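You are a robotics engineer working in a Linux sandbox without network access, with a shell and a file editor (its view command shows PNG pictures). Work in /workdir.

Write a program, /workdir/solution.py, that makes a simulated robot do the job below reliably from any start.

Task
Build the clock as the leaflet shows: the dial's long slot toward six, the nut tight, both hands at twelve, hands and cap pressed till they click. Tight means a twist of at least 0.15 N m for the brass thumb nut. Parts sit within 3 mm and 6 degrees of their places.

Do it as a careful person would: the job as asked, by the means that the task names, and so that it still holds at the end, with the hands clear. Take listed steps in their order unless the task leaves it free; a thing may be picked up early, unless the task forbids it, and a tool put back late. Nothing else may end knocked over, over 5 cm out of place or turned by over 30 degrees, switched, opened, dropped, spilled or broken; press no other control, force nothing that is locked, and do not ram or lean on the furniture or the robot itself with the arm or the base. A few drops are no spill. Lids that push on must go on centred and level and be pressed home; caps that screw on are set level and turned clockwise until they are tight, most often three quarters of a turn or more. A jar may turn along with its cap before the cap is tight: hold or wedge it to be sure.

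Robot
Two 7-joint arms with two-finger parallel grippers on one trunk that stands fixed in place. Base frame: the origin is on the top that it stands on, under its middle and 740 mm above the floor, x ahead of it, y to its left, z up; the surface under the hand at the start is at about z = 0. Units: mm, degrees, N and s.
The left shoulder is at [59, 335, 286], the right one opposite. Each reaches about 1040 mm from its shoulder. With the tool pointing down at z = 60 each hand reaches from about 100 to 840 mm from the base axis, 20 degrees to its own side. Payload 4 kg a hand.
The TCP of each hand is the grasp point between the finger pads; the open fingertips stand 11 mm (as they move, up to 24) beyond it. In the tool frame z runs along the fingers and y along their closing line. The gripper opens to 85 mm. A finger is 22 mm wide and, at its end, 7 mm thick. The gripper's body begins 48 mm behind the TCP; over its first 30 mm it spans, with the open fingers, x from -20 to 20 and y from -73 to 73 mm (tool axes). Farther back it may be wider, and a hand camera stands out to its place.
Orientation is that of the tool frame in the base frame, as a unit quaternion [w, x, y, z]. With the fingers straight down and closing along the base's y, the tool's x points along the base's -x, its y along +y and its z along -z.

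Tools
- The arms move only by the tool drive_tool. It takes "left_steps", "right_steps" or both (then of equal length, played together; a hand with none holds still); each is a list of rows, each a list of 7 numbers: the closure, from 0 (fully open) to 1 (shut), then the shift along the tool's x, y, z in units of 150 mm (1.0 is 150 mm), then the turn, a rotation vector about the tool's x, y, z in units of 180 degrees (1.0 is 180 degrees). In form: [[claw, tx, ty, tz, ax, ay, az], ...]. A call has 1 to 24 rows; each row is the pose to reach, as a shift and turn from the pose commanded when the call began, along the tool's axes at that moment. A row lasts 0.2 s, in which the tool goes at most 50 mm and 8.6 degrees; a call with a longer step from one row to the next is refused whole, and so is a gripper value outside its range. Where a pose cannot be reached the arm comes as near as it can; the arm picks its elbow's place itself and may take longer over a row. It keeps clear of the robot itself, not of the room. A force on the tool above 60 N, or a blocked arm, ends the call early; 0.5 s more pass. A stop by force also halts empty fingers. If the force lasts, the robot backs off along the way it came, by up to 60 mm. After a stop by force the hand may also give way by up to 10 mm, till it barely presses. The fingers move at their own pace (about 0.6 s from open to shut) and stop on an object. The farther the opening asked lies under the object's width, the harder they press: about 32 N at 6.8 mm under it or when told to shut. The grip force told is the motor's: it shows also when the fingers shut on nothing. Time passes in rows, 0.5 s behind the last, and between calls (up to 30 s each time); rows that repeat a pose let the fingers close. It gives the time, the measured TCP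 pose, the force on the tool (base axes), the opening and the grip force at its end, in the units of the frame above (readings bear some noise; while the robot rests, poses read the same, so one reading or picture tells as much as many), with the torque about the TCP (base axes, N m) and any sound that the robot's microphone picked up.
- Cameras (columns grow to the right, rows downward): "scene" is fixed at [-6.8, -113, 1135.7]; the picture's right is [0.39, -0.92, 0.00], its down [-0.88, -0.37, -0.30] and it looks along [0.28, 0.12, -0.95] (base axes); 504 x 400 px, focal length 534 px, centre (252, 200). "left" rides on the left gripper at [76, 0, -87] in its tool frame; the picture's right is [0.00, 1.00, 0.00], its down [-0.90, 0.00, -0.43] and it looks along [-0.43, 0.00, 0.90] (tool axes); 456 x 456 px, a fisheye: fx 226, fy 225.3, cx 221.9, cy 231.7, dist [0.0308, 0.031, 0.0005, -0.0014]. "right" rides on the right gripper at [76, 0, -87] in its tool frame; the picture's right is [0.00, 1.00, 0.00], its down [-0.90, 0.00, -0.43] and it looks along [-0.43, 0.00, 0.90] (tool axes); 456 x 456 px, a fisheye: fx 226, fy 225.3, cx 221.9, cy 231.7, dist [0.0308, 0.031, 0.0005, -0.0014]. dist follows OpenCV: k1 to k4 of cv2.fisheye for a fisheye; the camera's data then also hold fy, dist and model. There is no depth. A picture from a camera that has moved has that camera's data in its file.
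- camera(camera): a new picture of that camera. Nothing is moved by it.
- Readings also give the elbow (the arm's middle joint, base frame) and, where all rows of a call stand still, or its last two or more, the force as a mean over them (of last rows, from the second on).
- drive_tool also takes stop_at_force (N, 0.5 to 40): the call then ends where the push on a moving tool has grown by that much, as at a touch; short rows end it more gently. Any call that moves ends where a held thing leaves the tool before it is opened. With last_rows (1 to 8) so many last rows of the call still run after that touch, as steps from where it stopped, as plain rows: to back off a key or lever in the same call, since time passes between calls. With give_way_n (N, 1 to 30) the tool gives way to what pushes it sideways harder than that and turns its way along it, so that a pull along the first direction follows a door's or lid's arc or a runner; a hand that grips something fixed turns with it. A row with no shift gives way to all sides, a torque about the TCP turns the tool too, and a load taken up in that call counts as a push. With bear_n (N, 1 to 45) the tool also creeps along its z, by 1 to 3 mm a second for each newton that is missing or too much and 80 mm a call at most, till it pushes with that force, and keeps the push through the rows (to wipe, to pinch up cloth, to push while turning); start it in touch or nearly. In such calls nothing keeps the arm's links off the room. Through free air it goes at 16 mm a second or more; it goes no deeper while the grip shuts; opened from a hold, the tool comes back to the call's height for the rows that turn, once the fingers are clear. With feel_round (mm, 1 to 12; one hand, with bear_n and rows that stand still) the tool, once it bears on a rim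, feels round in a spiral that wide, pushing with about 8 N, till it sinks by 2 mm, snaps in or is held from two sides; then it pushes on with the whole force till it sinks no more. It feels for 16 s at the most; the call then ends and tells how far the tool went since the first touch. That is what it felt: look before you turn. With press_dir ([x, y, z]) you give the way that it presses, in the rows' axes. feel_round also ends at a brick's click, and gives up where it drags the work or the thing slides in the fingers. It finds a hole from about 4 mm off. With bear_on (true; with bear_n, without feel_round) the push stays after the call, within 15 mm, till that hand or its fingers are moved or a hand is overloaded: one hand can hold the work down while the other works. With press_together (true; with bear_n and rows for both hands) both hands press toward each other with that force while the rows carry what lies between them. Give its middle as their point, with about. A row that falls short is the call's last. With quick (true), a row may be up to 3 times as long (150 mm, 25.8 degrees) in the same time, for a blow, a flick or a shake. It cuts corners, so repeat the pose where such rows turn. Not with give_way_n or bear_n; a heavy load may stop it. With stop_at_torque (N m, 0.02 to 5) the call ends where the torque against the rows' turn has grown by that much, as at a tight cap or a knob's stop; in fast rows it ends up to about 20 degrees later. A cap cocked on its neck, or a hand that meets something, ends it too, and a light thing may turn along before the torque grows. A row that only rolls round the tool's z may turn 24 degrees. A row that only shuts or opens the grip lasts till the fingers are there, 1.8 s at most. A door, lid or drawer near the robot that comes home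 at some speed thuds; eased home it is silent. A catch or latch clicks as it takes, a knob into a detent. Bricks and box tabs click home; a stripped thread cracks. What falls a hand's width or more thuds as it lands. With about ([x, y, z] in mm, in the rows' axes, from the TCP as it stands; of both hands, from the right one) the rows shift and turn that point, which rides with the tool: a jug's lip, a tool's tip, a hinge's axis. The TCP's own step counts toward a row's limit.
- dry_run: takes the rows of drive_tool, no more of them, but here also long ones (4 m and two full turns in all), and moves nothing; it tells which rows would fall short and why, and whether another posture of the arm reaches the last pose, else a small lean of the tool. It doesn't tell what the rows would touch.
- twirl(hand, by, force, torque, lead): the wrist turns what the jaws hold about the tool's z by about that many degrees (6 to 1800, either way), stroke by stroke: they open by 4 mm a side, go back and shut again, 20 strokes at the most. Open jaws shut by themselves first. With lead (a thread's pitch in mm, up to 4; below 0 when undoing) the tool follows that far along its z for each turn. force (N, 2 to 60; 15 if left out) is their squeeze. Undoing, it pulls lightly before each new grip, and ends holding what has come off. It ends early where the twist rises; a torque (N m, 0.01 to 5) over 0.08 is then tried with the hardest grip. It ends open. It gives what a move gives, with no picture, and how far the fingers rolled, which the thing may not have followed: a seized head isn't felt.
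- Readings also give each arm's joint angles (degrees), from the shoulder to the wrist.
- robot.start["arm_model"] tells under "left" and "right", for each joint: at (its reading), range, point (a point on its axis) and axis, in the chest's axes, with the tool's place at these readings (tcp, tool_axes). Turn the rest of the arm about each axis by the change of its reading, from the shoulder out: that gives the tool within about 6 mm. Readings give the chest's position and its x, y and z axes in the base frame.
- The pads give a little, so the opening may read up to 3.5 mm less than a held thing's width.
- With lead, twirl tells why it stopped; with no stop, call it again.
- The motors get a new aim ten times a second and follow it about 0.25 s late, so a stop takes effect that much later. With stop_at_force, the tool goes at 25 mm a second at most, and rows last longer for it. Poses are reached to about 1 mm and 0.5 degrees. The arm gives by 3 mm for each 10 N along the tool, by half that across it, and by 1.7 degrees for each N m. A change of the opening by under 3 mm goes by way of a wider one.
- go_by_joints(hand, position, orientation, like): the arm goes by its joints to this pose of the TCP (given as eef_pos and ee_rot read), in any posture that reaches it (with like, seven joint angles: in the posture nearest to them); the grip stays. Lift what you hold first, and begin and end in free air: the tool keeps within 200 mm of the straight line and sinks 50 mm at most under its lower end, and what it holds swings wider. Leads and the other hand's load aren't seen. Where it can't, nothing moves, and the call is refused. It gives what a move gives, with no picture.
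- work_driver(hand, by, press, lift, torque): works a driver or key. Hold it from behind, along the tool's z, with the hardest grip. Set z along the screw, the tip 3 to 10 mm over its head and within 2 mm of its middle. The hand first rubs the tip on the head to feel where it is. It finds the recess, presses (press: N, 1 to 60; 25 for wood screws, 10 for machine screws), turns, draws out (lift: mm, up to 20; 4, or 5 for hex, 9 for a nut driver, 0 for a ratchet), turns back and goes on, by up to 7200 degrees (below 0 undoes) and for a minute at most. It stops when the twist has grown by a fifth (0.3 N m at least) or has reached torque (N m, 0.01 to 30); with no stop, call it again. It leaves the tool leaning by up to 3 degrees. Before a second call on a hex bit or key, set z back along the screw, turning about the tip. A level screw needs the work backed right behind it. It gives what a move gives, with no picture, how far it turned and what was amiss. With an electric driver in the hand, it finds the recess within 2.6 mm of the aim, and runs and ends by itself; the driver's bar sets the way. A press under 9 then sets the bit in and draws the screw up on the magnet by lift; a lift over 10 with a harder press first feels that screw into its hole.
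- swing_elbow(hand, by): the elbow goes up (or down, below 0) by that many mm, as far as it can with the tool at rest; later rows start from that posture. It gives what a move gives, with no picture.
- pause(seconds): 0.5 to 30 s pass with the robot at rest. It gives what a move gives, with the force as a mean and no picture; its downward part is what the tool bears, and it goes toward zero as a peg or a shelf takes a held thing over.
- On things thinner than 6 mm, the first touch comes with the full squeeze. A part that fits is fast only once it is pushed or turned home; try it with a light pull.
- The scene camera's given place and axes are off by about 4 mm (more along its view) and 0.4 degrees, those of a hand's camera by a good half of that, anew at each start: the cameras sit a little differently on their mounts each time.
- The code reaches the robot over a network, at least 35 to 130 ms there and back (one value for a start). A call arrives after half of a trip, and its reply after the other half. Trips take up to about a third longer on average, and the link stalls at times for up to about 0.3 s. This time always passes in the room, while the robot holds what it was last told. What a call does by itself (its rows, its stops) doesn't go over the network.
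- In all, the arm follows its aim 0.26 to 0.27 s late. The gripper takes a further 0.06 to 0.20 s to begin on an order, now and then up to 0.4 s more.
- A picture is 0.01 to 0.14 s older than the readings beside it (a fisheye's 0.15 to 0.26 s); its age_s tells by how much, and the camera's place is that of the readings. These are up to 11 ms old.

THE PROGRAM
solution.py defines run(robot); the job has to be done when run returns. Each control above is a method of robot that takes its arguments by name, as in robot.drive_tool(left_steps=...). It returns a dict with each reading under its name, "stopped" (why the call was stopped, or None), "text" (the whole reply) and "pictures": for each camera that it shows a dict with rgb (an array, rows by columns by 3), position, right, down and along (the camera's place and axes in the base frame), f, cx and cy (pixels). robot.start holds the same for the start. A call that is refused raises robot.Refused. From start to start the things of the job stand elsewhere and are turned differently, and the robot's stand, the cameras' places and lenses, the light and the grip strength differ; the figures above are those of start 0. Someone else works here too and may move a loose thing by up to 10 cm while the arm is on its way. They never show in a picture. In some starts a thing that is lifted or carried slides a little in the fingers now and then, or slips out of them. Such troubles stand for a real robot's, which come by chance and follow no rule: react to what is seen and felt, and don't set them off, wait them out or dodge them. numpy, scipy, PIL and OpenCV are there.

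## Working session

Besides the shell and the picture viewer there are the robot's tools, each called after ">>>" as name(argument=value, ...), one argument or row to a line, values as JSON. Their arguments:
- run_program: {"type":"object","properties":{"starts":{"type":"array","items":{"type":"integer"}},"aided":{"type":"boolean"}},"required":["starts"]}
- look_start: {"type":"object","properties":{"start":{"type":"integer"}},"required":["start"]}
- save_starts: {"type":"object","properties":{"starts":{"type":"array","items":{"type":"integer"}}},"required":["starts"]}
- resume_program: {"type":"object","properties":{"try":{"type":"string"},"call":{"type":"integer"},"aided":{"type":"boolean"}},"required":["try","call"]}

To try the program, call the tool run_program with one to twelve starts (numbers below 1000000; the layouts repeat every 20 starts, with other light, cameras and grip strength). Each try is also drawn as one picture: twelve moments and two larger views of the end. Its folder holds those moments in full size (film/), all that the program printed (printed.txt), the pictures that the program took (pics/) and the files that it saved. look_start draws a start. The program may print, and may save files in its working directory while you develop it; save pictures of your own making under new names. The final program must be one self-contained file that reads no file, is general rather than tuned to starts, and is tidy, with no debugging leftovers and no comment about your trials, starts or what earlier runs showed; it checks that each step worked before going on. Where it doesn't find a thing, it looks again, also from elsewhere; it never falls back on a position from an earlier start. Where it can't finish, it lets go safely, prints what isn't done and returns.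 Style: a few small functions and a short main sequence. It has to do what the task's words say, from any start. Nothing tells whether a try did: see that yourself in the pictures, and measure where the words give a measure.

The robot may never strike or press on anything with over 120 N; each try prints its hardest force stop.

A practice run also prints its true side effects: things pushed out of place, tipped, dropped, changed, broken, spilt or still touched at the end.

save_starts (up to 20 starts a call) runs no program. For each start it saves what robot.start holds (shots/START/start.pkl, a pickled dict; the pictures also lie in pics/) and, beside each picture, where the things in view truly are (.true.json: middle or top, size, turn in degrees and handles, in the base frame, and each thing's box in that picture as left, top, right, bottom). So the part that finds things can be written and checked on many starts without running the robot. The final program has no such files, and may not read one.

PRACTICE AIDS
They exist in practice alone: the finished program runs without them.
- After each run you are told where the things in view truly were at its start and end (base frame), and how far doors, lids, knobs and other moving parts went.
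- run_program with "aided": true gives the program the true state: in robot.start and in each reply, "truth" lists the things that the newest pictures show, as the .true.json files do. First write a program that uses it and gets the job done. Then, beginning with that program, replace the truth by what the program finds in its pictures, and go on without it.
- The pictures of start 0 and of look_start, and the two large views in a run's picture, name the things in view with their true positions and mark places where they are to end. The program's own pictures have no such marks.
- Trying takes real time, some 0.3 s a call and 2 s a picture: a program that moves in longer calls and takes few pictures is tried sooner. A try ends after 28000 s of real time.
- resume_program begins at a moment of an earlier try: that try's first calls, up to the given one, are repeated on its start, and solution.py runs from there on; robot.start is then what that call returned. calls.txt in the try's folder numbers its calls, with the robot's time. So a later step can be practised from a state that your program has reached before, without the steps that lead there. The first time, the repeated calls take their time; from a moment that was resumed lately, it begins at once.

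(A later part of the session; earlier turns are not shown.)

```bash
cd /workdir && cat src/g_bench.py src/i_steps.py
```

```text
# ---------------------------------------------------------------- what lies where

BOARD_TOP, DIMPLE_FLOOR, SHAFT_TOP = 12.0, 9.0, 66.5
LOOKING_WIDTH = 30
MOUNT_PLAY = (3, 3, 3, 0.25, 0.25, 0.1)
KINDS = (NUT, ORANGE, BLUE_BEAD, GREEN, HOUR, MINUTE, CAP)


@dataclass(eq=False)
class Sighting:
    """A patch in a part's colour and size, and how many pictures show it there."""
    kind: Kind
    point: np.ndarray
    views: list
    count: int = 1

    @property
    def body(self):
        top = self.kind.height + BOARD_TOP * (self.kind not in NUMERALS)
        return solid(self.point, top + 1, radius=self.kind.radius + 3)

    @cached_property
    def likeness(self):
        showing = [view for view in self.views if view.shows(view.project(self.point))]
        nearest = sorted(showing, key=lambda view: norm(view.origin - self.point))[:2]
        return match(self.kind, nearest, self.point, upright_attitudes(self.kind)[::2], 14)[1].max()


def patches(view, kinds):
    """The kind and the middle, as if it lay on the table, of each patch that may be a part."""
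    reach = 1.35 * view.origin[2]
    points, rgb, shown = plan_view(view, view.origin * [1, 1, 0] + 10 * Z, reach, 1.2)
    shown &= norm((points - view.origin)[..., :2]) < reach
    for kind in kinds:
        mask = cv2.morphologyEx((kind.coloured(rgb) & shown).astype(np.uint8), cv2.MORPH_CLOSE, np.ones((3, 3)))
        for contour in cv2.findContours(mask, cv2.RETR_LIST, cv2.CHAIN_APPROX_NONE)[0]:
            middle, sides, _ = cv2.minAreaRect(points[contour[:, 0, 1], contour[:, 0, 0], :2].astype(np.float32))
            length = kind.points[:, 0].max() + kind.radius
            if 0.55 * length < max(sides) < length + 1.5 * kind.height + 8 and 0.7 < min(sides) / kind.radius < 3.6:
                yield kind, np.array([*middle, 10])


class Bench:
    """The two arms, what they have seen, and how far the clock is built."""

    def __init__(self, robot):
        self.shared = {'reply': robot.start, 'sounds': ''}
        self.arms = left, right = [Arm(robot, name, self.shared) for name in ('left', 'right')]
        left.other, right.other = right, left
        self.back = self.dial = self.stand = None
        self.dial_is_on = False
        self.nut_axis = Z
        self.filled, self.mounted = [], []
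        self.overviews, self.sightings = [], []
        self.setbacks = 0

    @property
    def clicked(self):
        """Whether a part has snapped home since the sounds were cleared, and has not come off again."""
        return self.shared['sounds'].rfind('snap') > self.shared['sounds'].rfind('pop')

    def whim(self, count=None):
        """Chance costs that grow with the setbacks in this step, so that it is tried in another way."""
        return self.setbacks * CHANCE.random(count)

    def back_outline(self, view, at):
        return back_outline(view, at, self.filled)

    def on_back(self, point):
        return np.inf if self.back is None else norm(point[:2] - self.back[:2, 3])

    def floor(self, point):
        """The height of the clock at this place; 0 beside it."""
        if self.dial_is_on and self.on_back(point) < DIAL_RADIUS:
            return DIAL_TOP
        return BACK_TOP if self.on_back(point) < BACK_RADIUS else 0.0

    def solids(self, target=None):
        """What a hand has to keep clear of, but for the part at `target`."""
        solids = list(ROBOT_SOLIDS)
        if self.back is not None:
            centre = self.back[:3, 3]
            solids += [solid(centre, BACK_TOP, radius=BACK_RADIUS + 2),
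                       solid(centre, DIAL_TOP, radius=DIAL_RADIUS + 1 if self.dial_is_on else 24)]
            solids += [solid(apply(self.back, SOCKETS[hour]), 36, radius=11) for hour in self.filled]
            if target is None or self.on_back(target) > 5:
                solids += [solid(centre, SHAFT_TOP + 8, radius=9), solid(centre, 48, radius=13)]
                if HOUR in self.mounted:
                    solids.append(solid(apply(self.back, 36 * X), 60, (36, 0), 6, bearing(self.back[:3, 0])))
        if self.stand is not None:
            solids.append(solid(self.stand, 44, radius=32))
            if not self.dial_is_on and target is None:
                solids.append(solid(self.dial[:3, 3], apply(self.dial, DISC)[:, 2].max() + 4, radius=DIAL_RADIUS + 2))
            far = max(self.stand[0] + 100, 0 if target is None else target[0] + (11 if self.setbacks % 2 else 24))
            solids += [solid((far + step + 500, 0), top, (500, 2000)) for step, top in ((0, 75), (55, 150), (100, 330))]
        return solids + [s.body for s in self.sightings if s.count > 1 and not s.kind.has_blade
                         and (target is None or norm(s.point[:2] - target[:2]) > 16)]

    def is_built_in(self, point):
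        """Whether a patch here belongs to the clock itself."""
        x, y, _ = apply(inverse(self.back), point)
        on_shaft = np.hypot(x, y) < 30 or (HOUR in self.mounted and -20 < x < 85 and abs(y) < 25)
        return (on_shaft or np.hypot(x - BACK_RADIUS - 12, y) < 16
                or any(np.hypot(*(SOCKETS[hour, :2] - (x, y))) < 14 for hour in self.filled))

    def notice(self, views, centre=np.zeros(3), radius=2000):
        """Renews the sightings about a point from new pictures."""
        def covered(point):
            return norm(point[:2] - centre[:2]) < radius and any(view.shows(view.project(point)) for view in views)

        fresh = []
        for view in views:
            for kind, point in patches(view, [kind for kind in KINDS if kind not in self.mounted]):
                raised = (view.hit(view.project(point), z + 6) for z in (DIAL_TOP, BACK_TOP))
                point = next((p for p in raised if self.floor(p) + 7 > p[2]), point)
                if not covered(point) or self.is_built_in(point) or distance_to(ROBOT_SOLIDS, point[None])[0] < -8:
                    continue
                same = next((s for s in fresh if s.kind is kind and norm(s.point - point) < 16), None)
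                if same is None:
                    fresh.append(Sighting(kind, point, views))
                else:
                    same.count += 1
                    same.point += (point - same.point) / same.count
        self.sightings = [s for s in self.sightings if not covered(s.point)] + fresh

    def expect(self, kind, point):
        """Notes a part that has just been put here."""
        self.sightings.append(Sighting(kind, np.append(point[:2], self.floor(point) + 8), [], 2))
        self.sightings[-1].likeness = 1

    def forget(self, point, radius=20):
        self.sightings = [s for s in self.sightings if norm(s.point[:2] - point[:2]) > radius]

    def take(self, arm):
        """Makes room for this arm."""
        park(arm.other, self.solids())
        return arm


def boards(views, centre, half, step):
    """Solids for the cells about a point in which most pictures show wood."""
    votes = 0
    for view in views:
        points, rgb, shown = plan_view(view, centre * [1, 1, 0] + BOARD_TOP * Z, half, step)
        votes = votes + shown * np.where((warmth(rgb) > 0.08) & ~is_red(rgb), 2, -3)
    return [solid(point, BOARD_TOP, (step / 2, step / 2)) for point in points[votes > 0]]


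def survey(bench):
    """Pictures of the whole table, from somewhat other places each time."""
    bench.overviews = []
    for arm, places in zip(bench.arms, ([(170, 470), (380, 330), (130, 130), (380, 30)],
                                        [(130, -560), (350, -570), (380, -300), (170, -150)])):
        bench.take(arm).open(LOOKING_WIDTH)
        for place in places + CHANCE.uniform(-30, 30, (4, 2)):
            bench.overviews.append(look_at(arm, np.append(place, 0), bench.solids(), [(50, 0, 220)]))


def two_looks(bench, arm, point, farther=0, others=(), across=None):
    """Two close pictures of a point, from different sides."""
    views = list(others)
    for _ in range(2):
        views.append(look_at(arm, point, bench.solids(), CLOSE + farther * Z, views, across))
    return views[-2:]


def nearest_arm(bench, point):
    """The arm that looks at a point with the least ado."""
    return min(bench.arms, key=lambda arm: abs(norm(point - arm.shoulder) - 520) + 200 * (arm.side * point[1] < -150)
               + 100 * arm.is_parked)


def clock_arm(bench):
    """The arm that works best over the shaft."""
    tools = from_above(aimed(SPINS @ pointing(0), bench.back[:3, 3] + 60 * Z))
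    return min(bench.arms, key=lambda arm: np.median(effort(arm, tools)) + arm.is_parked)


def find_back(bench, arm):
    """Finds the back anew, with its twelve, when it is no longer where it was."""
    for _ in range(5):
        target = bench.back[:3, 3] + CHANCE.uniform(-40, 40, 3) * [1, 1, 0]
        view = look_at(arm, target, bench.solids(), [(*CHANCE.uniform((40, -40), (80, 40)), 200)])
        rough = sight_back([view], bench.filled)
        if rough is not None:
            bench.back, lead = turned_to_twelve([view], rough)
            if lead > 0.15:
                return
    raise Trouble('the back is not to be seen')


def see_back(bench, views):
    """Corrects the back's pose from close pictures; tells whether it is about where it was."""
    at, share = fit_pose(views, bench.back_outline, bench.back, FLAT, reaches=(6, 4, 2, 1.5))
    print('   back', at[:2, 3], bearing(at[:3, 0]).round(1), round(share, 2))  # DEBUG
    if share > 0.47:
        bench.back = at
    return share > 0.47


def find_dial(bench):
    """Notes roughly where the pictures of the whole table show the dial."""
    dial = spot_dial(bench.overviews, np.array([300, -250, 0]), 480, 4)
    if dial is None:
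        raise Trouble('the dial is not to be seen')
    bench.dial = dial


def get_bearings(bench):
    """Finds the back and the dial, corrects both cameras on the back, and notes where the small parts lie."""
    survey(bench)
    bench.back = sight_back(bench.overviews, bench.filled)
    if bench.back is None:
        raise Trouble('the back is not to be seen')
    find_dial(bench)
    bench.stand = bench.dial[:3, 3]
    for arm in bench.arms[::-1]:
        if not any(calibrate(bench, arm) for _ in range(3)):
            raise Trouble('the back is not seen well')
    bench.notice(bench.overviews)


def calibrate(bench, arm):
    """Corrects a camera's mount from pictures of the back; tells whether that worked."""
    views = look_around(bench.take(arm), bench.back[:3, 3] + BACK_TOP * Z, bench.solids())
    rough = sight_back(views[-2:], bench.filled)
    if rough is not None:
        arm.mount[:] = 0
        at, share = fit_pose(views, bench.back_outline, rough, FLAT + MOUNT_PLAY, reaches=(8, 6, 4, 2, 1.5))
        bench.back, lead = turned_to_twelve(views, at)
        print('   cal', arm.name, arm.mount.round(2).tolist(), bench.back[:2, 3], bearing(bench.back[:3, 0]).round(1), round(share, 2), round(lead, 2))  # DEBUG
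        if share > 0.72 and lead > 0.1:
            return True
        arm.mount[:] = 0
    find_back(bench, arm)
    return False


# ---------------------------------------------------------------- the dial

CRADLE_WIDTH, STEEP = 66, 25
STAND_TOP, THREAD_TOP = 36.0, 47.0


def cradle(side, lean, gap=0.0):
    """The pose, from the dial's foot, of an open hand that takes its rim from one side.

    Leaning fingers reach under the dial and bear it on their edges; upright ones pinch a dial that lies flat.
    """
    touch, tip = heading(side) * (np.sqrt(DIAL_RADIUS ** 2 - CRADLE_WIDTH ** 2 / 4) + gap), tip_reach(CRADLE_WIDTH)
    if lean > 0:
        return aimed(pointing(side, lean, side), touch, (11, 0, tip - 7 - 2 * (lean > STEEP)))
    return aimed(pointing(side + 180), touch, (-11, 0, tip + 0.8))


@dataclass
class Cradle:
    """Both hands about the dial: each one's side and lean, and how far they stand off its rim."""
    hands: dict
    gap: float = 0.0

    def poses(self, at, more=0.0):
        return {arm: at @ cradle(side, lean, self.gap + more) for arm, (side, lean) in self.hands.items()}

    @property
    def is_loose(self):
        """Whether the fingers lean so far that the dial just rests on them; a squeeze would make it ride up."""
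        return any(lean > STEEP for _, lean in self.hands.values())

    @property
    def squeeze(self):
        left, right = self.hands
        return (left.read('contact_force') - right.read('contact_force')) @ unit(left.tool[:3, 3] - right.tool[:3, 3])

    @property
    def hang(self):
        """How far the fingers reach under the dial."""
        tips = hand_spheres(CRADLE_WIDTH)[:, :3]
        return -min(apply(tool, tips)[:, 2].min() for tool in self.poses(np.eye(4)).values())


def cradle_route(side, lean):
    """A hand's pose in the cradle at each of the dial's stops; at the first it still stands off."""
    return np.array([cradle(side, lean, gap) for gap in (25, 0, 0, 0)])


def dial_stops(bench, start, turn):
    """The poses through which the cradle goes, from above the dial's stand down to the back."""
    end = level(*bench.back[:2, 3], turn)
    return np.array([shifted(start, 60 * Z), start, shifted(end, 90 * Z), shifted(end, 40 * Z)])


def choose_cradle(bench, start, wanted, views):
    """The best way to hold the dial, and by how much to turn it on the way; None where there is no room."""
    options = grid(range(0, 205, 5), (0, 15, 22, 30, 37))
    skew, steep = np.abs(options[:, None, 0] - options[:, 0]), options[:, 1] > STEEP
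    pairs = np.where((skew <= 20) & (steep[:, None] == steep), skew / 3, np.inf)
    solids = bench.solids(start[:3, 3]) + boards(views, start[:3, 3], 112, 8)
    sides = [options, options + (180, 0)]
    poses = [np.array([cradle(*option, 5) for option in side]) for side in sides]
    routes = [np.array([cradle_route(*option) for option in side]) for side in sides]
    costs = np.where(options[:, 1], options[:, 1] / 5, 12) + np.abs(options[:, 0] - 105) / 30
    costs = [costs + crowding(start @ hand, CRADLE_WIDTH, solids, 0) + bench.whim(len(options)) for hand in poses]
    turns = np.array([np.clip(wanted, -30, 30), 0, -20, 20, -40, 40, -60, 60, -80, 80])
    totals = []
    for turn in turns:
        left, right = (effort(arm, dial_stops(bench, start, turn) @ route) + cost
                       for arm, route, cost in zip(bench.arms, routes, costs))
        totals.append(left[:, None] + right + pairs + abs(turn) / 8 + 3 * (turn != wanted))
    if not np.isfinite(np.min(totals)):
        return None, 0
    k, *picks = np.unravel_index(np.argmin(totals), np.shape(totals))
    return Cradle({arm: side[i] for arm, side, i in zip(bench.arms, sides, picks)}), turns[k]


def see_dial(bench, arm, near):
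    """The pose of the dial that lies about here, or None; and the two pictures taken of it."""
    views = two_looks(bench, arm, near, 45)
    return measure_dial(views, near), views


def is_on_shaft(bench, dial):
    return dial is not None and norm(dial[:3, 3] - bench.back[:3, 3] - HUB_TOP * Z) < 4


def resting_pose(dial):
    """The dial's pose without its turn about its axis, and at the height of what it lies flat on."""
    at = pose(dial[:3, 3], unit(np.cross(Z, dial[:3, 2])) * tilt_of(dial))
    floors = np.array([0, BOARD_TOP, BACK_TOP, STAND_TOP]) - at[2, 3]
    return shifted(at, min(floors, key=abs) * Z * (tilt_of(at) < 1 and np.abs(floors).min() < 3))


def drag_dial(bench, at):
    """Draws a dial that has fallen down from what it leans on, or else toward the ground between stand and back."""
    between = (bench.stand + bench.back[:3, 3]) / 2 + CHANCE.uniform((0, -40, 0), (80, 40, 0))
    way = unit((at[:3, 2] if tilt_of(at) > 8 else between - at[:3, 3]) * [1, 1, 0])
    touches = [apply(at, out * way + DIAL_THICKNESS * Z) for out in (25, 40)]
    drag(bench, touches, 70 * way, bench.solids(at[:3, 3]), touches[1][2] - 10)


def close_cradle(bench, hands, start, turn):
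    """Brings both hands down beside the dial and together till they bear on its rim."""
    for arm in bench.arms[::-1]:
        arm.open(CRADLE_WIDTH)
        go(arm, [dial_stops(bench, start, turn) @ cradle_route(*hands.hands[arm])], 0, bench.solids())
    move(hands.poses(start @ pose(20 * Z), 8), 15, stop_at_force=6)
    move(hands.poses(start, 8), 2, stop_at_force=4)
    if any(arm.miss(goal) > 3 for arm, goal in hands.poses(start, 8).items()):
        raise Trouble('the fingers met something beside the dial')
    for hands.gap in np.arange(1.5, -8, -0.7):
        move(hands.poses(start), 4)
        print('   closing', round(hands.gap, 1), round(hands.squeeze, 1), *[a.read('contact_force') for a in hands.hands])  # DEBUG
        if hands.squeeze > 11 or (hands.is_loose and hands.gap < -2.5):
            return
    move(hands.poses(start, 22), 1)
    raise Trouble('the dial is not between the hands')


def carry_dial(hands, start, end):
    """Takes the cradle slowly to another pose, in short stages after each of which its squeeze is corrected."""
    change = inverse(start) @ end
    shift, turn = change[:3, 3], turn_of(change)
    for share in np.linspace(0, 1, 2 + int(max(norm(turn) / 6, norm(shift) / 60)))[1:]:
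        move(hands.poses(start @ pose(shift * share, turn * share)), 4)
        print('   squeeze', round(hands.squeeze, 1))  # DEBUG
        if hands.is_loose:
            continue
        if hands.squeeze < 3:
            raise Trouble('the dial slipped from the hands')
        hands.gap += np.clip((hands.squeeze - 12) / 8, -0.5, 0.5)


def line_up_dial(bench, hands, at, grip):
    """Holds the dial over the shaft and measures both; returns the cradle's pose that centres it."""
    for _ in range(4):
        above = level(*bench.back[:2, 3], bearing(at[:3, 0]), SHAFT_TOP + 10)
        carry_dial(hands, at, shifted(above, 10 * Z))
        carry_dial(hands, above, above)
        views = [arm.look() for arm in bench.arms]
        held, _ = fit_pose(views, dial_outline, above @ grip, (5, 5, 1, 1, 1, 5), reaches=(6, 4, 2, 1.5))
        print('   held dial', held[:3, 3] - above[:3, 3], turn_of(held), round(_, 2))  # DEBUG
        for view in views:
            view.blank(view.free, apply(held, DISC * 1.02))
        if see_back(bench, views):
            error = wrap(bearing(bench.back[:3, 0]) - bearing(held[:3, 0]))
            centre = bench.back[:3, 3] + above[:3, 3] - held[:3, 3]
            return level(*centre[:2], bearing(above[:3, 0]) + error * (abs(error) < 8))
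        at = shifted(above, 50 * Z)
        carry_dial(hands, above, at)
        found = sight_back([arm.look() for arm in bench.arms], [])
        if found is not None:
            bench.back = found @ level(0, 0, 30 * np.round(bearing((inverse(found) @ bench.back)[:3, 0]) / 30))
    raise Trouble('the back is not to be seen under the dial')


def fit_dial(bench):
    """Lifts the dial from its stand with both hands and lets it down over the shaft."""
    if bench.setbacks:
        find_dial(bench)
    dial, views = see_dial(bench, bench.take(nearest_arm(bench, bench.dial[:3, 3])), bench.dial[:3, 3])
    if dial is None:
        raise Trouble('the dial is not where it was')
    bench.dial, bench.dial_is_on = dial, is_on_shaft(bench, dial)
    if bench.dial_is_on:
        return
    start = resting_pose(dial)
    bench.notice(views, start[:3, 3], 160)
    hands, turn = choose_cradle(bench, start, wrap(bearing(bench.back[:3, 0]) - bearing(dial[:3, 0])), views)
    if hands is None:
        drag_dial(bench, start)
        raise Trouble('the hands had no room beside the dial')
    print('   cradle', list(hands.hands.values()), turn)  # DEBUG
    close_cradle(bench, hands, start, turn)
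    way = [start, shifted(start, 45 * Z), level(*start[:2, 3], 0, 90), level(*bench.back[:2, 3], turn, 90)]
    for here, there in itertools.pairwise(way):
        carry_dial(hands, here, there)
    seat = line_up_dial(bench, hands, way[-1], aimed(inverse(start) @ dial, np.zeros(3)))
    move(hands.poses(shifted(seat, (SHAFT_TOP + 4) * Z)), 4)
    offset = lower(hands.poses(shifted(seat, (THREAD_TOP - 3) * Z)), 1.2 * AROUND, 4, 1)
    if offset is not None:
        seat = shifted(seat, offset + max(HUB_TOP, BACK_TOP + hands.hang + 1) * Z)
        move(hands.poses(seat), 1, stop_at_force=4)
    seat = bench.arms[0].aim @ inverse(hands.poses(np.eye(4))[bench.arms[0]])
    move(hands.poses(seat, 2.5), 1)
    open_both(bench)
    move(hands.poses(shifted(seat, 3 * Z), 12), 3)
    move(hands.poses(shifted(seat, 80 * Z), 35), 20)
    arm = bench.take(clock_arm(bench))
    find_back(bench, arm)
    dial_error(bench, arm)
    bench.dial_is_on = True


def open_both(bench):
    for arm in bench.arms:
        arm.claw = 0.0
    drive({arm: [[0] * 7] for arm in bench.arms})


def dial_error(bench, arm):
    """By how much the dial on the shaft has to turn to have its long slot toward six."""
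    dial, views = see_dial(bench, arm, bench.back[:3, 3] + HUB_TOP * Z)
    if not see_back(bench, views):
        find_back(bench, arm)
        dial, views = see_dial(bench, arm, bench.back[:3, 3] + HUB_TOP * Z)
        see_back(bench, views)
    if not is_on_shaft(bench, dial):
        raise Trouble('the dial is not on the shaft')
    return wrap(bearing(bench.back[:3, 0]) - bearing(dial[:3, 0]))


def spin_dial(bench, arm, by):
    """Turns the dial on the shaft with two fingertips."""
    arm.open(CRADLE_WIDTH)
    face = bench.back[:3, 3] + DIAL_TOP * Z
    tools = aimed(SPINS @ pointing(0), face, (0, 0, tip_reach(CRADLE_WIDTH)))
    routes = np.stack([shifted(tools, 40 * Z), tools @ pose(turn=-by / 2 * Z), tools @ pose(turn=-by * Z)], 1)
    tool = tools[go(arm, routes, 0, bench.solids())]
    arm.line(shifted(tool, 4 * Z), 10, stop_at_force=5)
    arm.line(shifted(tool, -4 * Z), 0.5, stop_at_force=3)
    arm.line(shifted(arm.aim, -1.7 * Z))
    print('   spin', round(by, 1), arm.tool[2, 3] - tool[2, 3], arm.read('contact_force'))  # DEBUG
    arm.line(arm.aim @ pose(turn=-by * Z))
    print('   spun', arm.read('contact_force'), arm.read('ft_torque'))  # DEBUG
    arm.line(shifted(arm.aim, 40 * Z), 10)


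def set_dial(bench):
    """Turns the dial till its long slot points to six."""
    arm = bench.take(clock_arm(bench))
    for _ in range(8):
        error = dial_error(bench, arm)
        if abs(error) < 2:
            return
        spin_dial(bench, arm, np.clip(error + np.sign(error), -80, 80))
    raise Trouble('the dial does not turn to its place')
```

```bash
cd /workdir && cat src/h_handle.py
```

```text
# ---------------------------------------------------------------- picking and setting down

SLACK = 11
AROUND = np.vstack([np.zeros(3), circle(1, 0, 6), circle(2, 0, 12), np.zeros(3), circle(1.4, 0, 7), circle(3, 0, 16)])


@dataclass
class Part:
    """A loose part as measured, the height of what it rests on, and the solids about it."""
    kind: Kind
    pose: np.ndarray
    floor: float
    solids: list


@dataclass
class Held:
    """A part in the fingers, its pose in the tool frame, and their opening when they took it."""
    kind: Kind
    grip: np.ndarray
    width: float


def settled(bench, kind, views, at):
    """A measured pose made to agree with what the part rests on, and that thing's height."""
    lowest = apply(at, kind.points)[:, 2].min()
    floor = bench.floor(at[:3, 3]) or BOARD_TOP * (lowest > 5.5)
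    foot = DIMPLE_FLOOR if kind in NUMERALS and floor == BOARD_TOP else floor
    if kind in NUMERALS and norm((apply(bench.back, SOCKETS) - at[:3, 3])[:, :2]).min() < 3:
        foot = SOCKET_FLOOR
    if tilt_of(at) < 1 and abs(lowest - foot) < 6:
        return refine(kind, views, shifted(at, (foot - at[2, 3]) * Z), rise=0.01)[0], floor
    if tilt_of(at) > 1 and not kind.has_blade:
        at = aimed(turned([bearing(at[:3, 2])], [tilt_of(at)], [0])[0], apply(at, kind.middle), kind.middle)
    return shifted(at, np.clip(floor - lowest, -2, 3) * Z), floor


def has_glint(views, at):
    """Whether a standing bead's upper end gleams, as its dome does and its flat foot doesn't."""
    disc = grid(*[np.arange(-6, 6.1, 0.5)] * 2, [18])
    points = apply(at, disc[norm(disc[:, :2]) < 5.6])
    whites = [sample(view.rgb, view.project(points)).min(-1) for view in views]
    return any(white.max() > min(np.median(white) + 15, 240) for white in whites)


def which_way_round(bench, arm, kind, at, views):
    """A part's pose with its foot at the right end.  The nut's faces look alike: it lies as it was last put down."""
    middle, flipped = apply(at, kind.middle), at @ kind.flip
    up, down = sorted((at, flipped), key=tilt_of)
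    if kind.has_blade and tilt_of(up) < 20:
        views = two_looks(bench, arm, middle, across=at[:3, 0])
        up = up if up is at else refine(kind, views, levelled(up, up[2, 3]))[0]
        (_, upright), (down, inverted) = (refine(kind, views, guess, tipping=5) for guess in (up, down))
        print('   faces', round(upright, 2), round(inverted, 2), tilt_of(at).round(), [abs(90 - angle_between(v.origin - middle, at[:3, 0])).round() for v in views])  # DEBUG
        return down if inverted > upright + 0.02 else up
    if kind is NUT:
        return min(at, flipped, key=lambda way: angle_between(way[:3, 2], bench.nut_axis + Z / 3))
    if kind not in NUMERALS:
        return at
    if tilt_of(up) > 30:
        views = two_looks(bench, arm, middle, across=at[:3, 2])
        fits = [refine(kind, views, guess, tipping=10) for guess in (at, flipped)]
        print('   ends', [round(float(f[1]), 2) for f in fits], [abs(90 - angle_between(v.origin - middle, at[:3, 2])).round() for v in views])  # DEBUG
        return max(fits, key=lambda fit: fit[1])[0]
    return up if has_glint(views, up) or has_glint(two_looks(bench, arm, middle, others=views), up) else down


def inspect(bench, kind, point):
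    """Measures the part of this kind that lies about here; None if there is none."""
    arm = bench.take(nearest_arm(bench, point))
    if abs(arm.width - LOOKING_WIDTH) > 8:
        arm.open(LOOKING_WIDTH)
    views = two_looks(bench, arm, point)
    at = measure(kind, views, point)
    print('   saw', kind.name, arm.name, point.round(), None if at is None else (at[:3, 3].round(1), tilt_of(at).round()), [tuple(map(float, d)) for d in DEBUG[-4:] if len(d) == 3 and np.isscalar(d[0])]); DEBUG.clear()  # DEBUG
    bench.notice(views, point, 140)
    if at is None:
        bench.sightings = [s for s in bench.sightings if s.kind is not kind or norm(s.point - point) > 12]
        return None
    at, floor = settled(bench, kind, views, which_way_round(bench, arm, kind, at, views))
    middle = apply(at, kind.middle)
    bench.forget(middle)
    wood = [cell for half, step, inner in ((48, 4, kind.radius + 2), (108, 12, 52))
            for cell in boards(views, middle, half, step) if norm(cell[:2] - middle[:2]) > inner]
    return Part(kind, at, floor, bench.solids(middle) + wood)


def strays(bench, kind):
    """The places on the dial that look most like this part."""
    arm, centre = bench.take(clock_arm(bench)), bench.back[:3, 3] + DIAL_TOP * Z + kind.middle
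    views = two_looks(bench, arm, centre, 45)
    poses, scores = match(kind, views, centre, upright_attitudes(kind)[::2], 60, 0)
    return [Sighting(kind, apply(poses[scores.argmax()], kind.centre), views)]


def find_part(bench, kind):
    """Looks closely at the likeliest places of a part, and over the whole table again if it is at none."""
    def promise(sighting):
        on_clock = sighting.likeness > 0.5 and bench.floor(sighting.point) > 0
        return sighting.likeness + 0.3 * on_clock + 0.06 * bench.whim()

    for _ in range(3):
        for _ in range(5):
            best = max((s for s in bench.sightings if s.kind is kind and s.likeness > 0.38), key=promise, default=None)
            if best is None:
                break
            bench.sightings.remove(best)
            part = inspect(bench, kind, best.point)
            if part:
                return part
        survey(bench)
        bench.notice(bench.overviews)
        bench.sightings += strays(bench, kind)
    raise Trouble(f'no {kind.name} is to be found')


def grasp(spin, lean, height, slide, width):
    """A tool pose in a part's frame: the edge of the fingertips crosses the part's axis at this height."""
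    return aimed(pointing(spin, lean, spin), height * Z, (-slide, 0, tip_reach(width)))


def working_grasps(kind):
    """Grasps with which a part can be fitted: tool poses in its frame, their widths and their costs."""
    for spin, lean in itertools.product(range(0, 360, 15), [0] if kind is NUT else [0, 12, -12, 24, -24]):
        over_blade = kind.has_blade and abs(wrap(spin, 180)) > 20
        height = kind.tips + 1.3 * over_blade + 5 * np.sin(np.radians(abs(lean)))
        cost = abs(lean) / 4 + 3 * over_blade + kind.has_blade * abs(spin - 180) / 45
        if not over_blade or abs(lean) < 20:
            yield grasp(spin, lean, height, 6 * np.sign(lean), 2 * kind.radius), 2 * kind.radius, cost


def righting_grasps(kind, tilt):
    """Grasps that serve to stand up a part that lies at this tilt."""
    width, leans = 2 * kind.radius, (0, 15, -15, 25, -25, 35, -35, 45, -45, 55, -55)
    upper_end = kind.flip if tilt > 120 and not kind.has_blade else np.eye(4)
    for spin, lean, share, slide in itertools.product(range(0, 360, 15), leans, (0.2, 0.35, 0.5), (-6, -3, 0, 3, 6)):
        if not kind.has_blade or abs(wrap(spin, 180)) < 20:
            yield upper_end @ grasp(spin, lean, share * kind.height, slide, width), width, 6 * share + abs(slide) / 4
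    if kind.has_blade:
        yield from side_grasps(kind)
        for way, lean in itertools.product((1, -1), (0, 40, 45, 55, 60)):
            corner = (-11 * way * (lean > 0), 0, tip_reach(width))
            yield kind.flip @ aimed(pointing(90 - 90 * way, lean), Z - 3 * X, corner), width, 0


def side_grasps(kind):
    """Grasps of a part that lies on its side: by its two faces, and across its axis."""
    for spin, slide, depth in itertools.product(range(0, 360, 15), (-6, 0, 6), (3.5, 0, -2)[:1 + 2 * kind.has_blade]):
        options = [(pose(turn=spin * Z) @ pose(turn=side * X), kind.height) for side in (90, -90)]
        if not kind.has_blade:
            options += [(pointing(spin, lean, spin), 2 * kind.radius) for lean in (70, -70, 90, -90, 110, -110)]
        for attitude, width in options:
            yield aimed(attitude, kind.middle, (slide, 0, tip_reach(width) - depth)), width, abs(slide) / 4 + depth / 4


def choose_grasps(bench, arm, part, grasps, seats, seat_costs):
    """For one arm, the cost of each grasp with which to bring a part to one of the seats."""
    grasps, widths, costs = grasps
    tools, totals, seat = part.pose @ grasps, np.full(len(costs), np.inf), seats[0, :3, 3]
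    usable = np.flatnonzero(np.isfinite(costs) & (arm.side * tools[:, 1, 3] > -360))
    if len(usable):
        flatness = np.maximum(grasps[usable, :3, 2] @ seats[:, 2, :3].T + 0.57, 0)
        reach = costs[usable] + effort(arm, from_above(tools[usable])) + (seat_costs + 40 * flatness).min(1)
        for k in np.argsort(reach)[:min(np.isfinite(reach).sum(), 120)]:
            i, steep = usable[k], flatness[k] <= max(flatness[k].min(), 0.45)
            drops, drop_costs = seats[steep] @ grasps[i], np.broadcast_to(seat_costs, len(seats))[steep]
            drop_costs = drop_costs + crowding(drops, widths[i] + 6, bench.solids(seat), bench.floor(seat) - 1)
            best = np.argsort(drop_costs)[:48]
            totals[i] = costs[i] + (drop_costs[best] + effort(arm, from_above(drops[best]))).min()
    return totals


def pick(bench, part, grasps, seats, seat_costs):
    """Picks a part up so that it can be brought to one of the seats.

    Returns the arm that holds it, or None where no grasp serves.
    """
    grasps, widths, costs = map(np.array, zip(*grasps))
    tools = part.pose @ grasps
    costs = costs + lean_of(tools) / 15 + 10 * np.abs(tools[:, 2, 1]) + 2 * bench.whim(len(costs))
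    for width in set(widths):
        costs[widths == width] += crowding(tools[widths == width], width + SLACK, part.solids, part.floor)
    totals = {arm: choose_grasps(bench, arm, part, (grasps, widths, costs), seats, seat_costs) for arm in bench.arms}
    least = {arm: (totals[arm] + effort(arm, from_above(tools))).min() + arm.is_parked + 2 * bench.whim()
             for arm in totals}
    arm = min(least, key=least.get)
    if not np.isfinite(least[arm]):
        return None
    i = go(bench.take(arm), from_above(tools), totals[arm], part.solids)
    print('   pick', arm.name, 'lean', lean_of(tools[i]).round(), 'yaw', bearing(-tools[i, :3, 0]).round(), 'cost', totals[arm][i].round(1))  # DEBUG
    take_hold(arm, part, tools[i], widths[i])
    arm.line(shifted(arm.aim, max(seats[0, 2, 3] + 32 - part.floor, 45) * Z), 10)
    check_hold(arm)
    return arm


def take_hold(arm, part, tool, width):
    """Comes straight down to a pose and shuts the fingers on a part that is this wide."""
    arm.open(width + SLACK)
    arm.line(shifted(tool, 22 * Z), 15, stop_at_force=5)
    if arm.line(tool, 2, stop_at_force=4) and arm.miss(tool) > 3:
        print('   miss', (arm.tool - tool)[:3, 3], arm.read('contact_force'))  # DEBUG
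        raise Trouble(f'the fingers met something beside the {part.kind.name}')
    arm.open(0)
    print('   width', arm.width, width)  # DEBUG
    if abs(arm.width - width) > 2:
        raise Trouble(f'the {part.kind.name} is not in the fingers')
    grip = inverse(arm.tool) @ part.pose
    grip[1, 3] -= apply(grip, part.kind.middle)[1]
    arm.held = Held(part.kind, grip, arm.width)


def check_hold(arm):
    if abs(arm.width - arm.held.width) > 2:
        raise Trouble(f'the {arm.held.kind.name} slipped in the fingers')


def let_go(arm, rise=45):
    arm.held = None
    arm.open(arm.width + 9)
    arm.line(shifted(arm.aim, rise * Z), 10)


def free_spots(bench, kind, point):
    """The two best places on the bare table, in both arms' reach, for a part from here; and the solids about."""
    spots = grid(np.arange(130, 480, 20), np.arange(-260, 261, 20), [0])
    spots = spots[np.all([np.abs(norm((spots - arm.shoulder)[:, :2]) - 490) < 200 for arm in bench.arms], 0)]
    solids = bench.solids() + boards(bench.overviews, np.array([300, 0, 0]), 340, 12)
    room = np.minimum(distance_to(solids, spots), distance_to(ROBOT_SOLIDS, spots + 100 * Z) - 70)
    way = norm(spots - point)
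    costs = way / 20 + 15 * (way < 40) + 8 * bench.whim(len(spots)) - np.minimum(room, 45 + kind.span)
    return spots[np.argsort(costs)[:2]], solids


def resting_attitudes(kind, at):
    """Attitudes from which a part falls upright or at least gets nearer to that, each with its cost."""
    axis, tilt = unit(np.cross(at[:3, 2] + 1e-3 * X, Z)), tilt_of(at)
    if tilt > 120 and kind.has_blade:
        return [(pose(turn=-pitch * Y), pitch - 66) for pitch in (66, 72, 76)] + [(kind.flip, 50)]
    if tilt > 120:
        return [(pose(turn=90 * X) @ spin, 5) for spin in SPINS[::2]] + [(kind.flip, 50)]
    topples = np.degrees(np.arctan(2 * kind.radius / kind.height))
    tilts = {share * (topples - 12): 12 * share for share in (0, 0.4, 0.8) if share * topples <= tilt}
    tilts |= {tilt: 30} if tilt > 20 else {}
    return [(pose(turn=(tilt - left) * axis) @ aimed(at, np.zeros(3)), cost) for left, cost in tilts.items()]


def resting_places(bench, kind, at):
    """Poses on the bare table at which to let go of a part, and their costs."""
    spots, solids = free_spots(bench, kind, at[:3, 3])
    seats, costs = [], []
    for (attitude, cost), spot in itertools.product(resting_attitudes(kind, at), spots):
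        poses = aimed(SPINS @ attitude, spot, kind.middle)
        points = apply(poses, kind.points)
        cramped = np.maximum(20 - distance_to(solids, points * [1, 1, 0]).min(1), 0)
        for drop in (1.5, 4, 7, 11, 15):
            seats.append(shifted(poses, (drop - points[..., 2].min()) * Z))
            costs.append(cost * CHANCE.uniform(1, 1.2, len(poses)) + drop + cramped)
    return np.concatenate(seats), np.concatenate(costs)


def set_down(bench, arm, seats, costs):
    """Puts the held part down at one of these poses, and notes it there."""
    kind, tools = arm.held.kind, seats @ inverse(arm.held.grip)
    costs = costs + lean_of(tools) / 15 + crowding(tools, arm.width + 6, bench.solids(), -0.7)
    i = go(arm, from_above(tools), costs, bench.solids())
    print('   down', arm.name, seats[i, :3, 3], 'tilt', tilt_of(seats[i]).round(), 'lean', lean_of(tools[i]).round())  # DEBUG
    arm.line(shifted(tools[i], 10 * Z), 15, stop_at_force=5)
    arm.line(tools[i], 1, stop_at_force=3)
    arm.held = None
    arm.open(arm.width + (14 if abs(tools[i, 2, 1]) < 0.3 else 6))
    arm.line(arm.aim @ pose(-40 * Z), 5)
    arm.line(shifted(arm.aim, 25 * Z), 10)
    bench.expect(kind, apply(seats[i], kind.centre))
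    if kind is NUT:
        bench.nut_axis = seats[i, :3, 2]


def drag(bench, touches, step, solids, floor):
    """Sets the shut fingertips on one of these points of a thing, and draws it along by a step."""
    tools = np.concatenate([aimed(ATTITUDES, touch, (0, 0, tip_reach(0))) for touch in touches])
    routes = np.stack([shifted(tools, 45 * Z), tools, shifted(tools, step)], 1)
    costs = lean_of(tools) / 4 + crowding(routes[:, 1:], 0, solids, floor).sum(1)
    arm = bench.take(min(bench.arms, key=lambda arm: (costs + effort(arm, routes)).min()))
    arm.open(0)
    tool = tools[go(arm, routes, costs, solids if bench.dial_is_on else bench.solids())]
    arm.line(shifted(tool, 14 * Z), 10, stop_at_force=4)
    arm.line(shifted(tool, -5 * Z), 1, stop_at_force=2.5)
    print('   drag', arm.name, step.round(), lean_of(tool).round(), (arm.tool - tool)[:3, 3], arm.read('contact_force'))  # DEBUG
    arm.line(shifted(arm.aim, step), norm(step) / 22, bear_n=4)
    print('   dragged', (arm.tool - tool)[:3, 3], arm.read('contact_force'))  # DEBUG
    arm.line(shifted(arm.aim, 45 * Z), 10)


def drag_clear(bench, part):
    """Draws a part that has no room for a grasp to where there is more."""
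    kind, top = part.kind, apply(part.pose, part.kind.middle)
    steps = circle(36, 0, 24)
    room = distance_to(part.solids, top + np.linspace(0.2, 1, 5)[:, None, None] * steps).clip(max=40).sum(0)
    step = steps[np.argmax(room + 10 * bench.whim(len(steps)))]
    top[2] = apply(part.pose, kind.pieces[0])[:, 2].max()
    drag(bench, [top, top + 4 * unit(step)], step, part.solids, part.floor)
    bench.expect(kind, apply(part.pose, kind.centre) + step / 2)


def fetch(bench, kind, seats):
    """Gets a part into a hand that can bring it to one of these poses on the back; returns that arm.

    A part that lies badly is first drawn clear, or stood up on the bare table.
    """
    for _ in range(6):
        part = find_part(bench, kind)
        tilt = tilt_of(part.pose)
        arm = tilt < 20 and pick(bench, part, working_grasps(kind), bench.back @ seats, 0)
        if arm:
            return arm
        places = resting_places(bench, kind, part.pose)
        arm = pick(bench, part, righting_grasps(kind, tilt), *places) or pick(bench, part, side_grasps(kind), *places)
        if arm:
            set_down(bench, arm, *places)
        else:
            drag_clear(bench, part)
    raise Trouble(f'the {kind.name} does not come to lie well for a grasp')


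def line_up(bench, arm, seats, hover):
    """Holds a part over its seat and measures both in one picture; returns the tool pose that seats it."""
    held = arm.held
    for _ in range(3):
        tools, seat = bench.back @ seats @ inverse(held.grip), apply(bench.back, seats[0, :3, 3])
        off_centre = norm((apply(tools, CAMERA[None])[:, 0] - bench.back[:3, 3])[:, :2])
        costs = off_centre / 40 + crowding(shifted(tools, 4 * Z), arm.width + 9, bench.solids(seat), bench.floor(seat))
        i = go(arm, from_above(tools, hover), costs, bench.solids())
        check_hold(arm)
        view = arm.look()
        if see_back(bench, [view]):
            seen, share = measure_held(held.kind, view, held.grip)
            print('   held', held.kind.name, seen[:3, 3] - held.grip[:3, 3], turn_of(seen @ inverse(held.grip)), round(share, 2))  # DEBUG
            if share > 0.48 and abs(apply(seen, held.kind.middle)[1]) < 2.3:
                held.grip = seen
            return bench.back @ seats[i] @ inverse(held.grip)
        find_back(bench, arm)
    raise Trouble('the back is not to be seen')


def lower(goals, offsets, force, slack):
    """Lowers a held part to these poses of the hands, with one offset after another where it is stopped.

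    Returns the offset with which it came within `slack` of the goal, or None.
    """
    def short():
        return np.mean([arm.tool[2, 3] - goal[2, 3] for arm, goal in goals.items()])

    height = short()
    for offset in offsets:
        move({arm: shifted(goal, offset + height * Z) for arm, goal in goals.items()}, 4)
        move({arm: shifted(goal, offset) for arm, goal in goals.items()}, force / 6, stop_at_force=force)
        print('   lower', offset[:2], round(short(), 1), *[(a.tool[:2, 3] - goals[a][:2, 3], a.read('contact_force')) for a in goals])  # DEBUG
        if short() < slack:
            return offset
        height = short() + 2
        move({arm: shifted(goal, offset + height * Z) for arm, goal in goals.items()}, 3)
    return None
```

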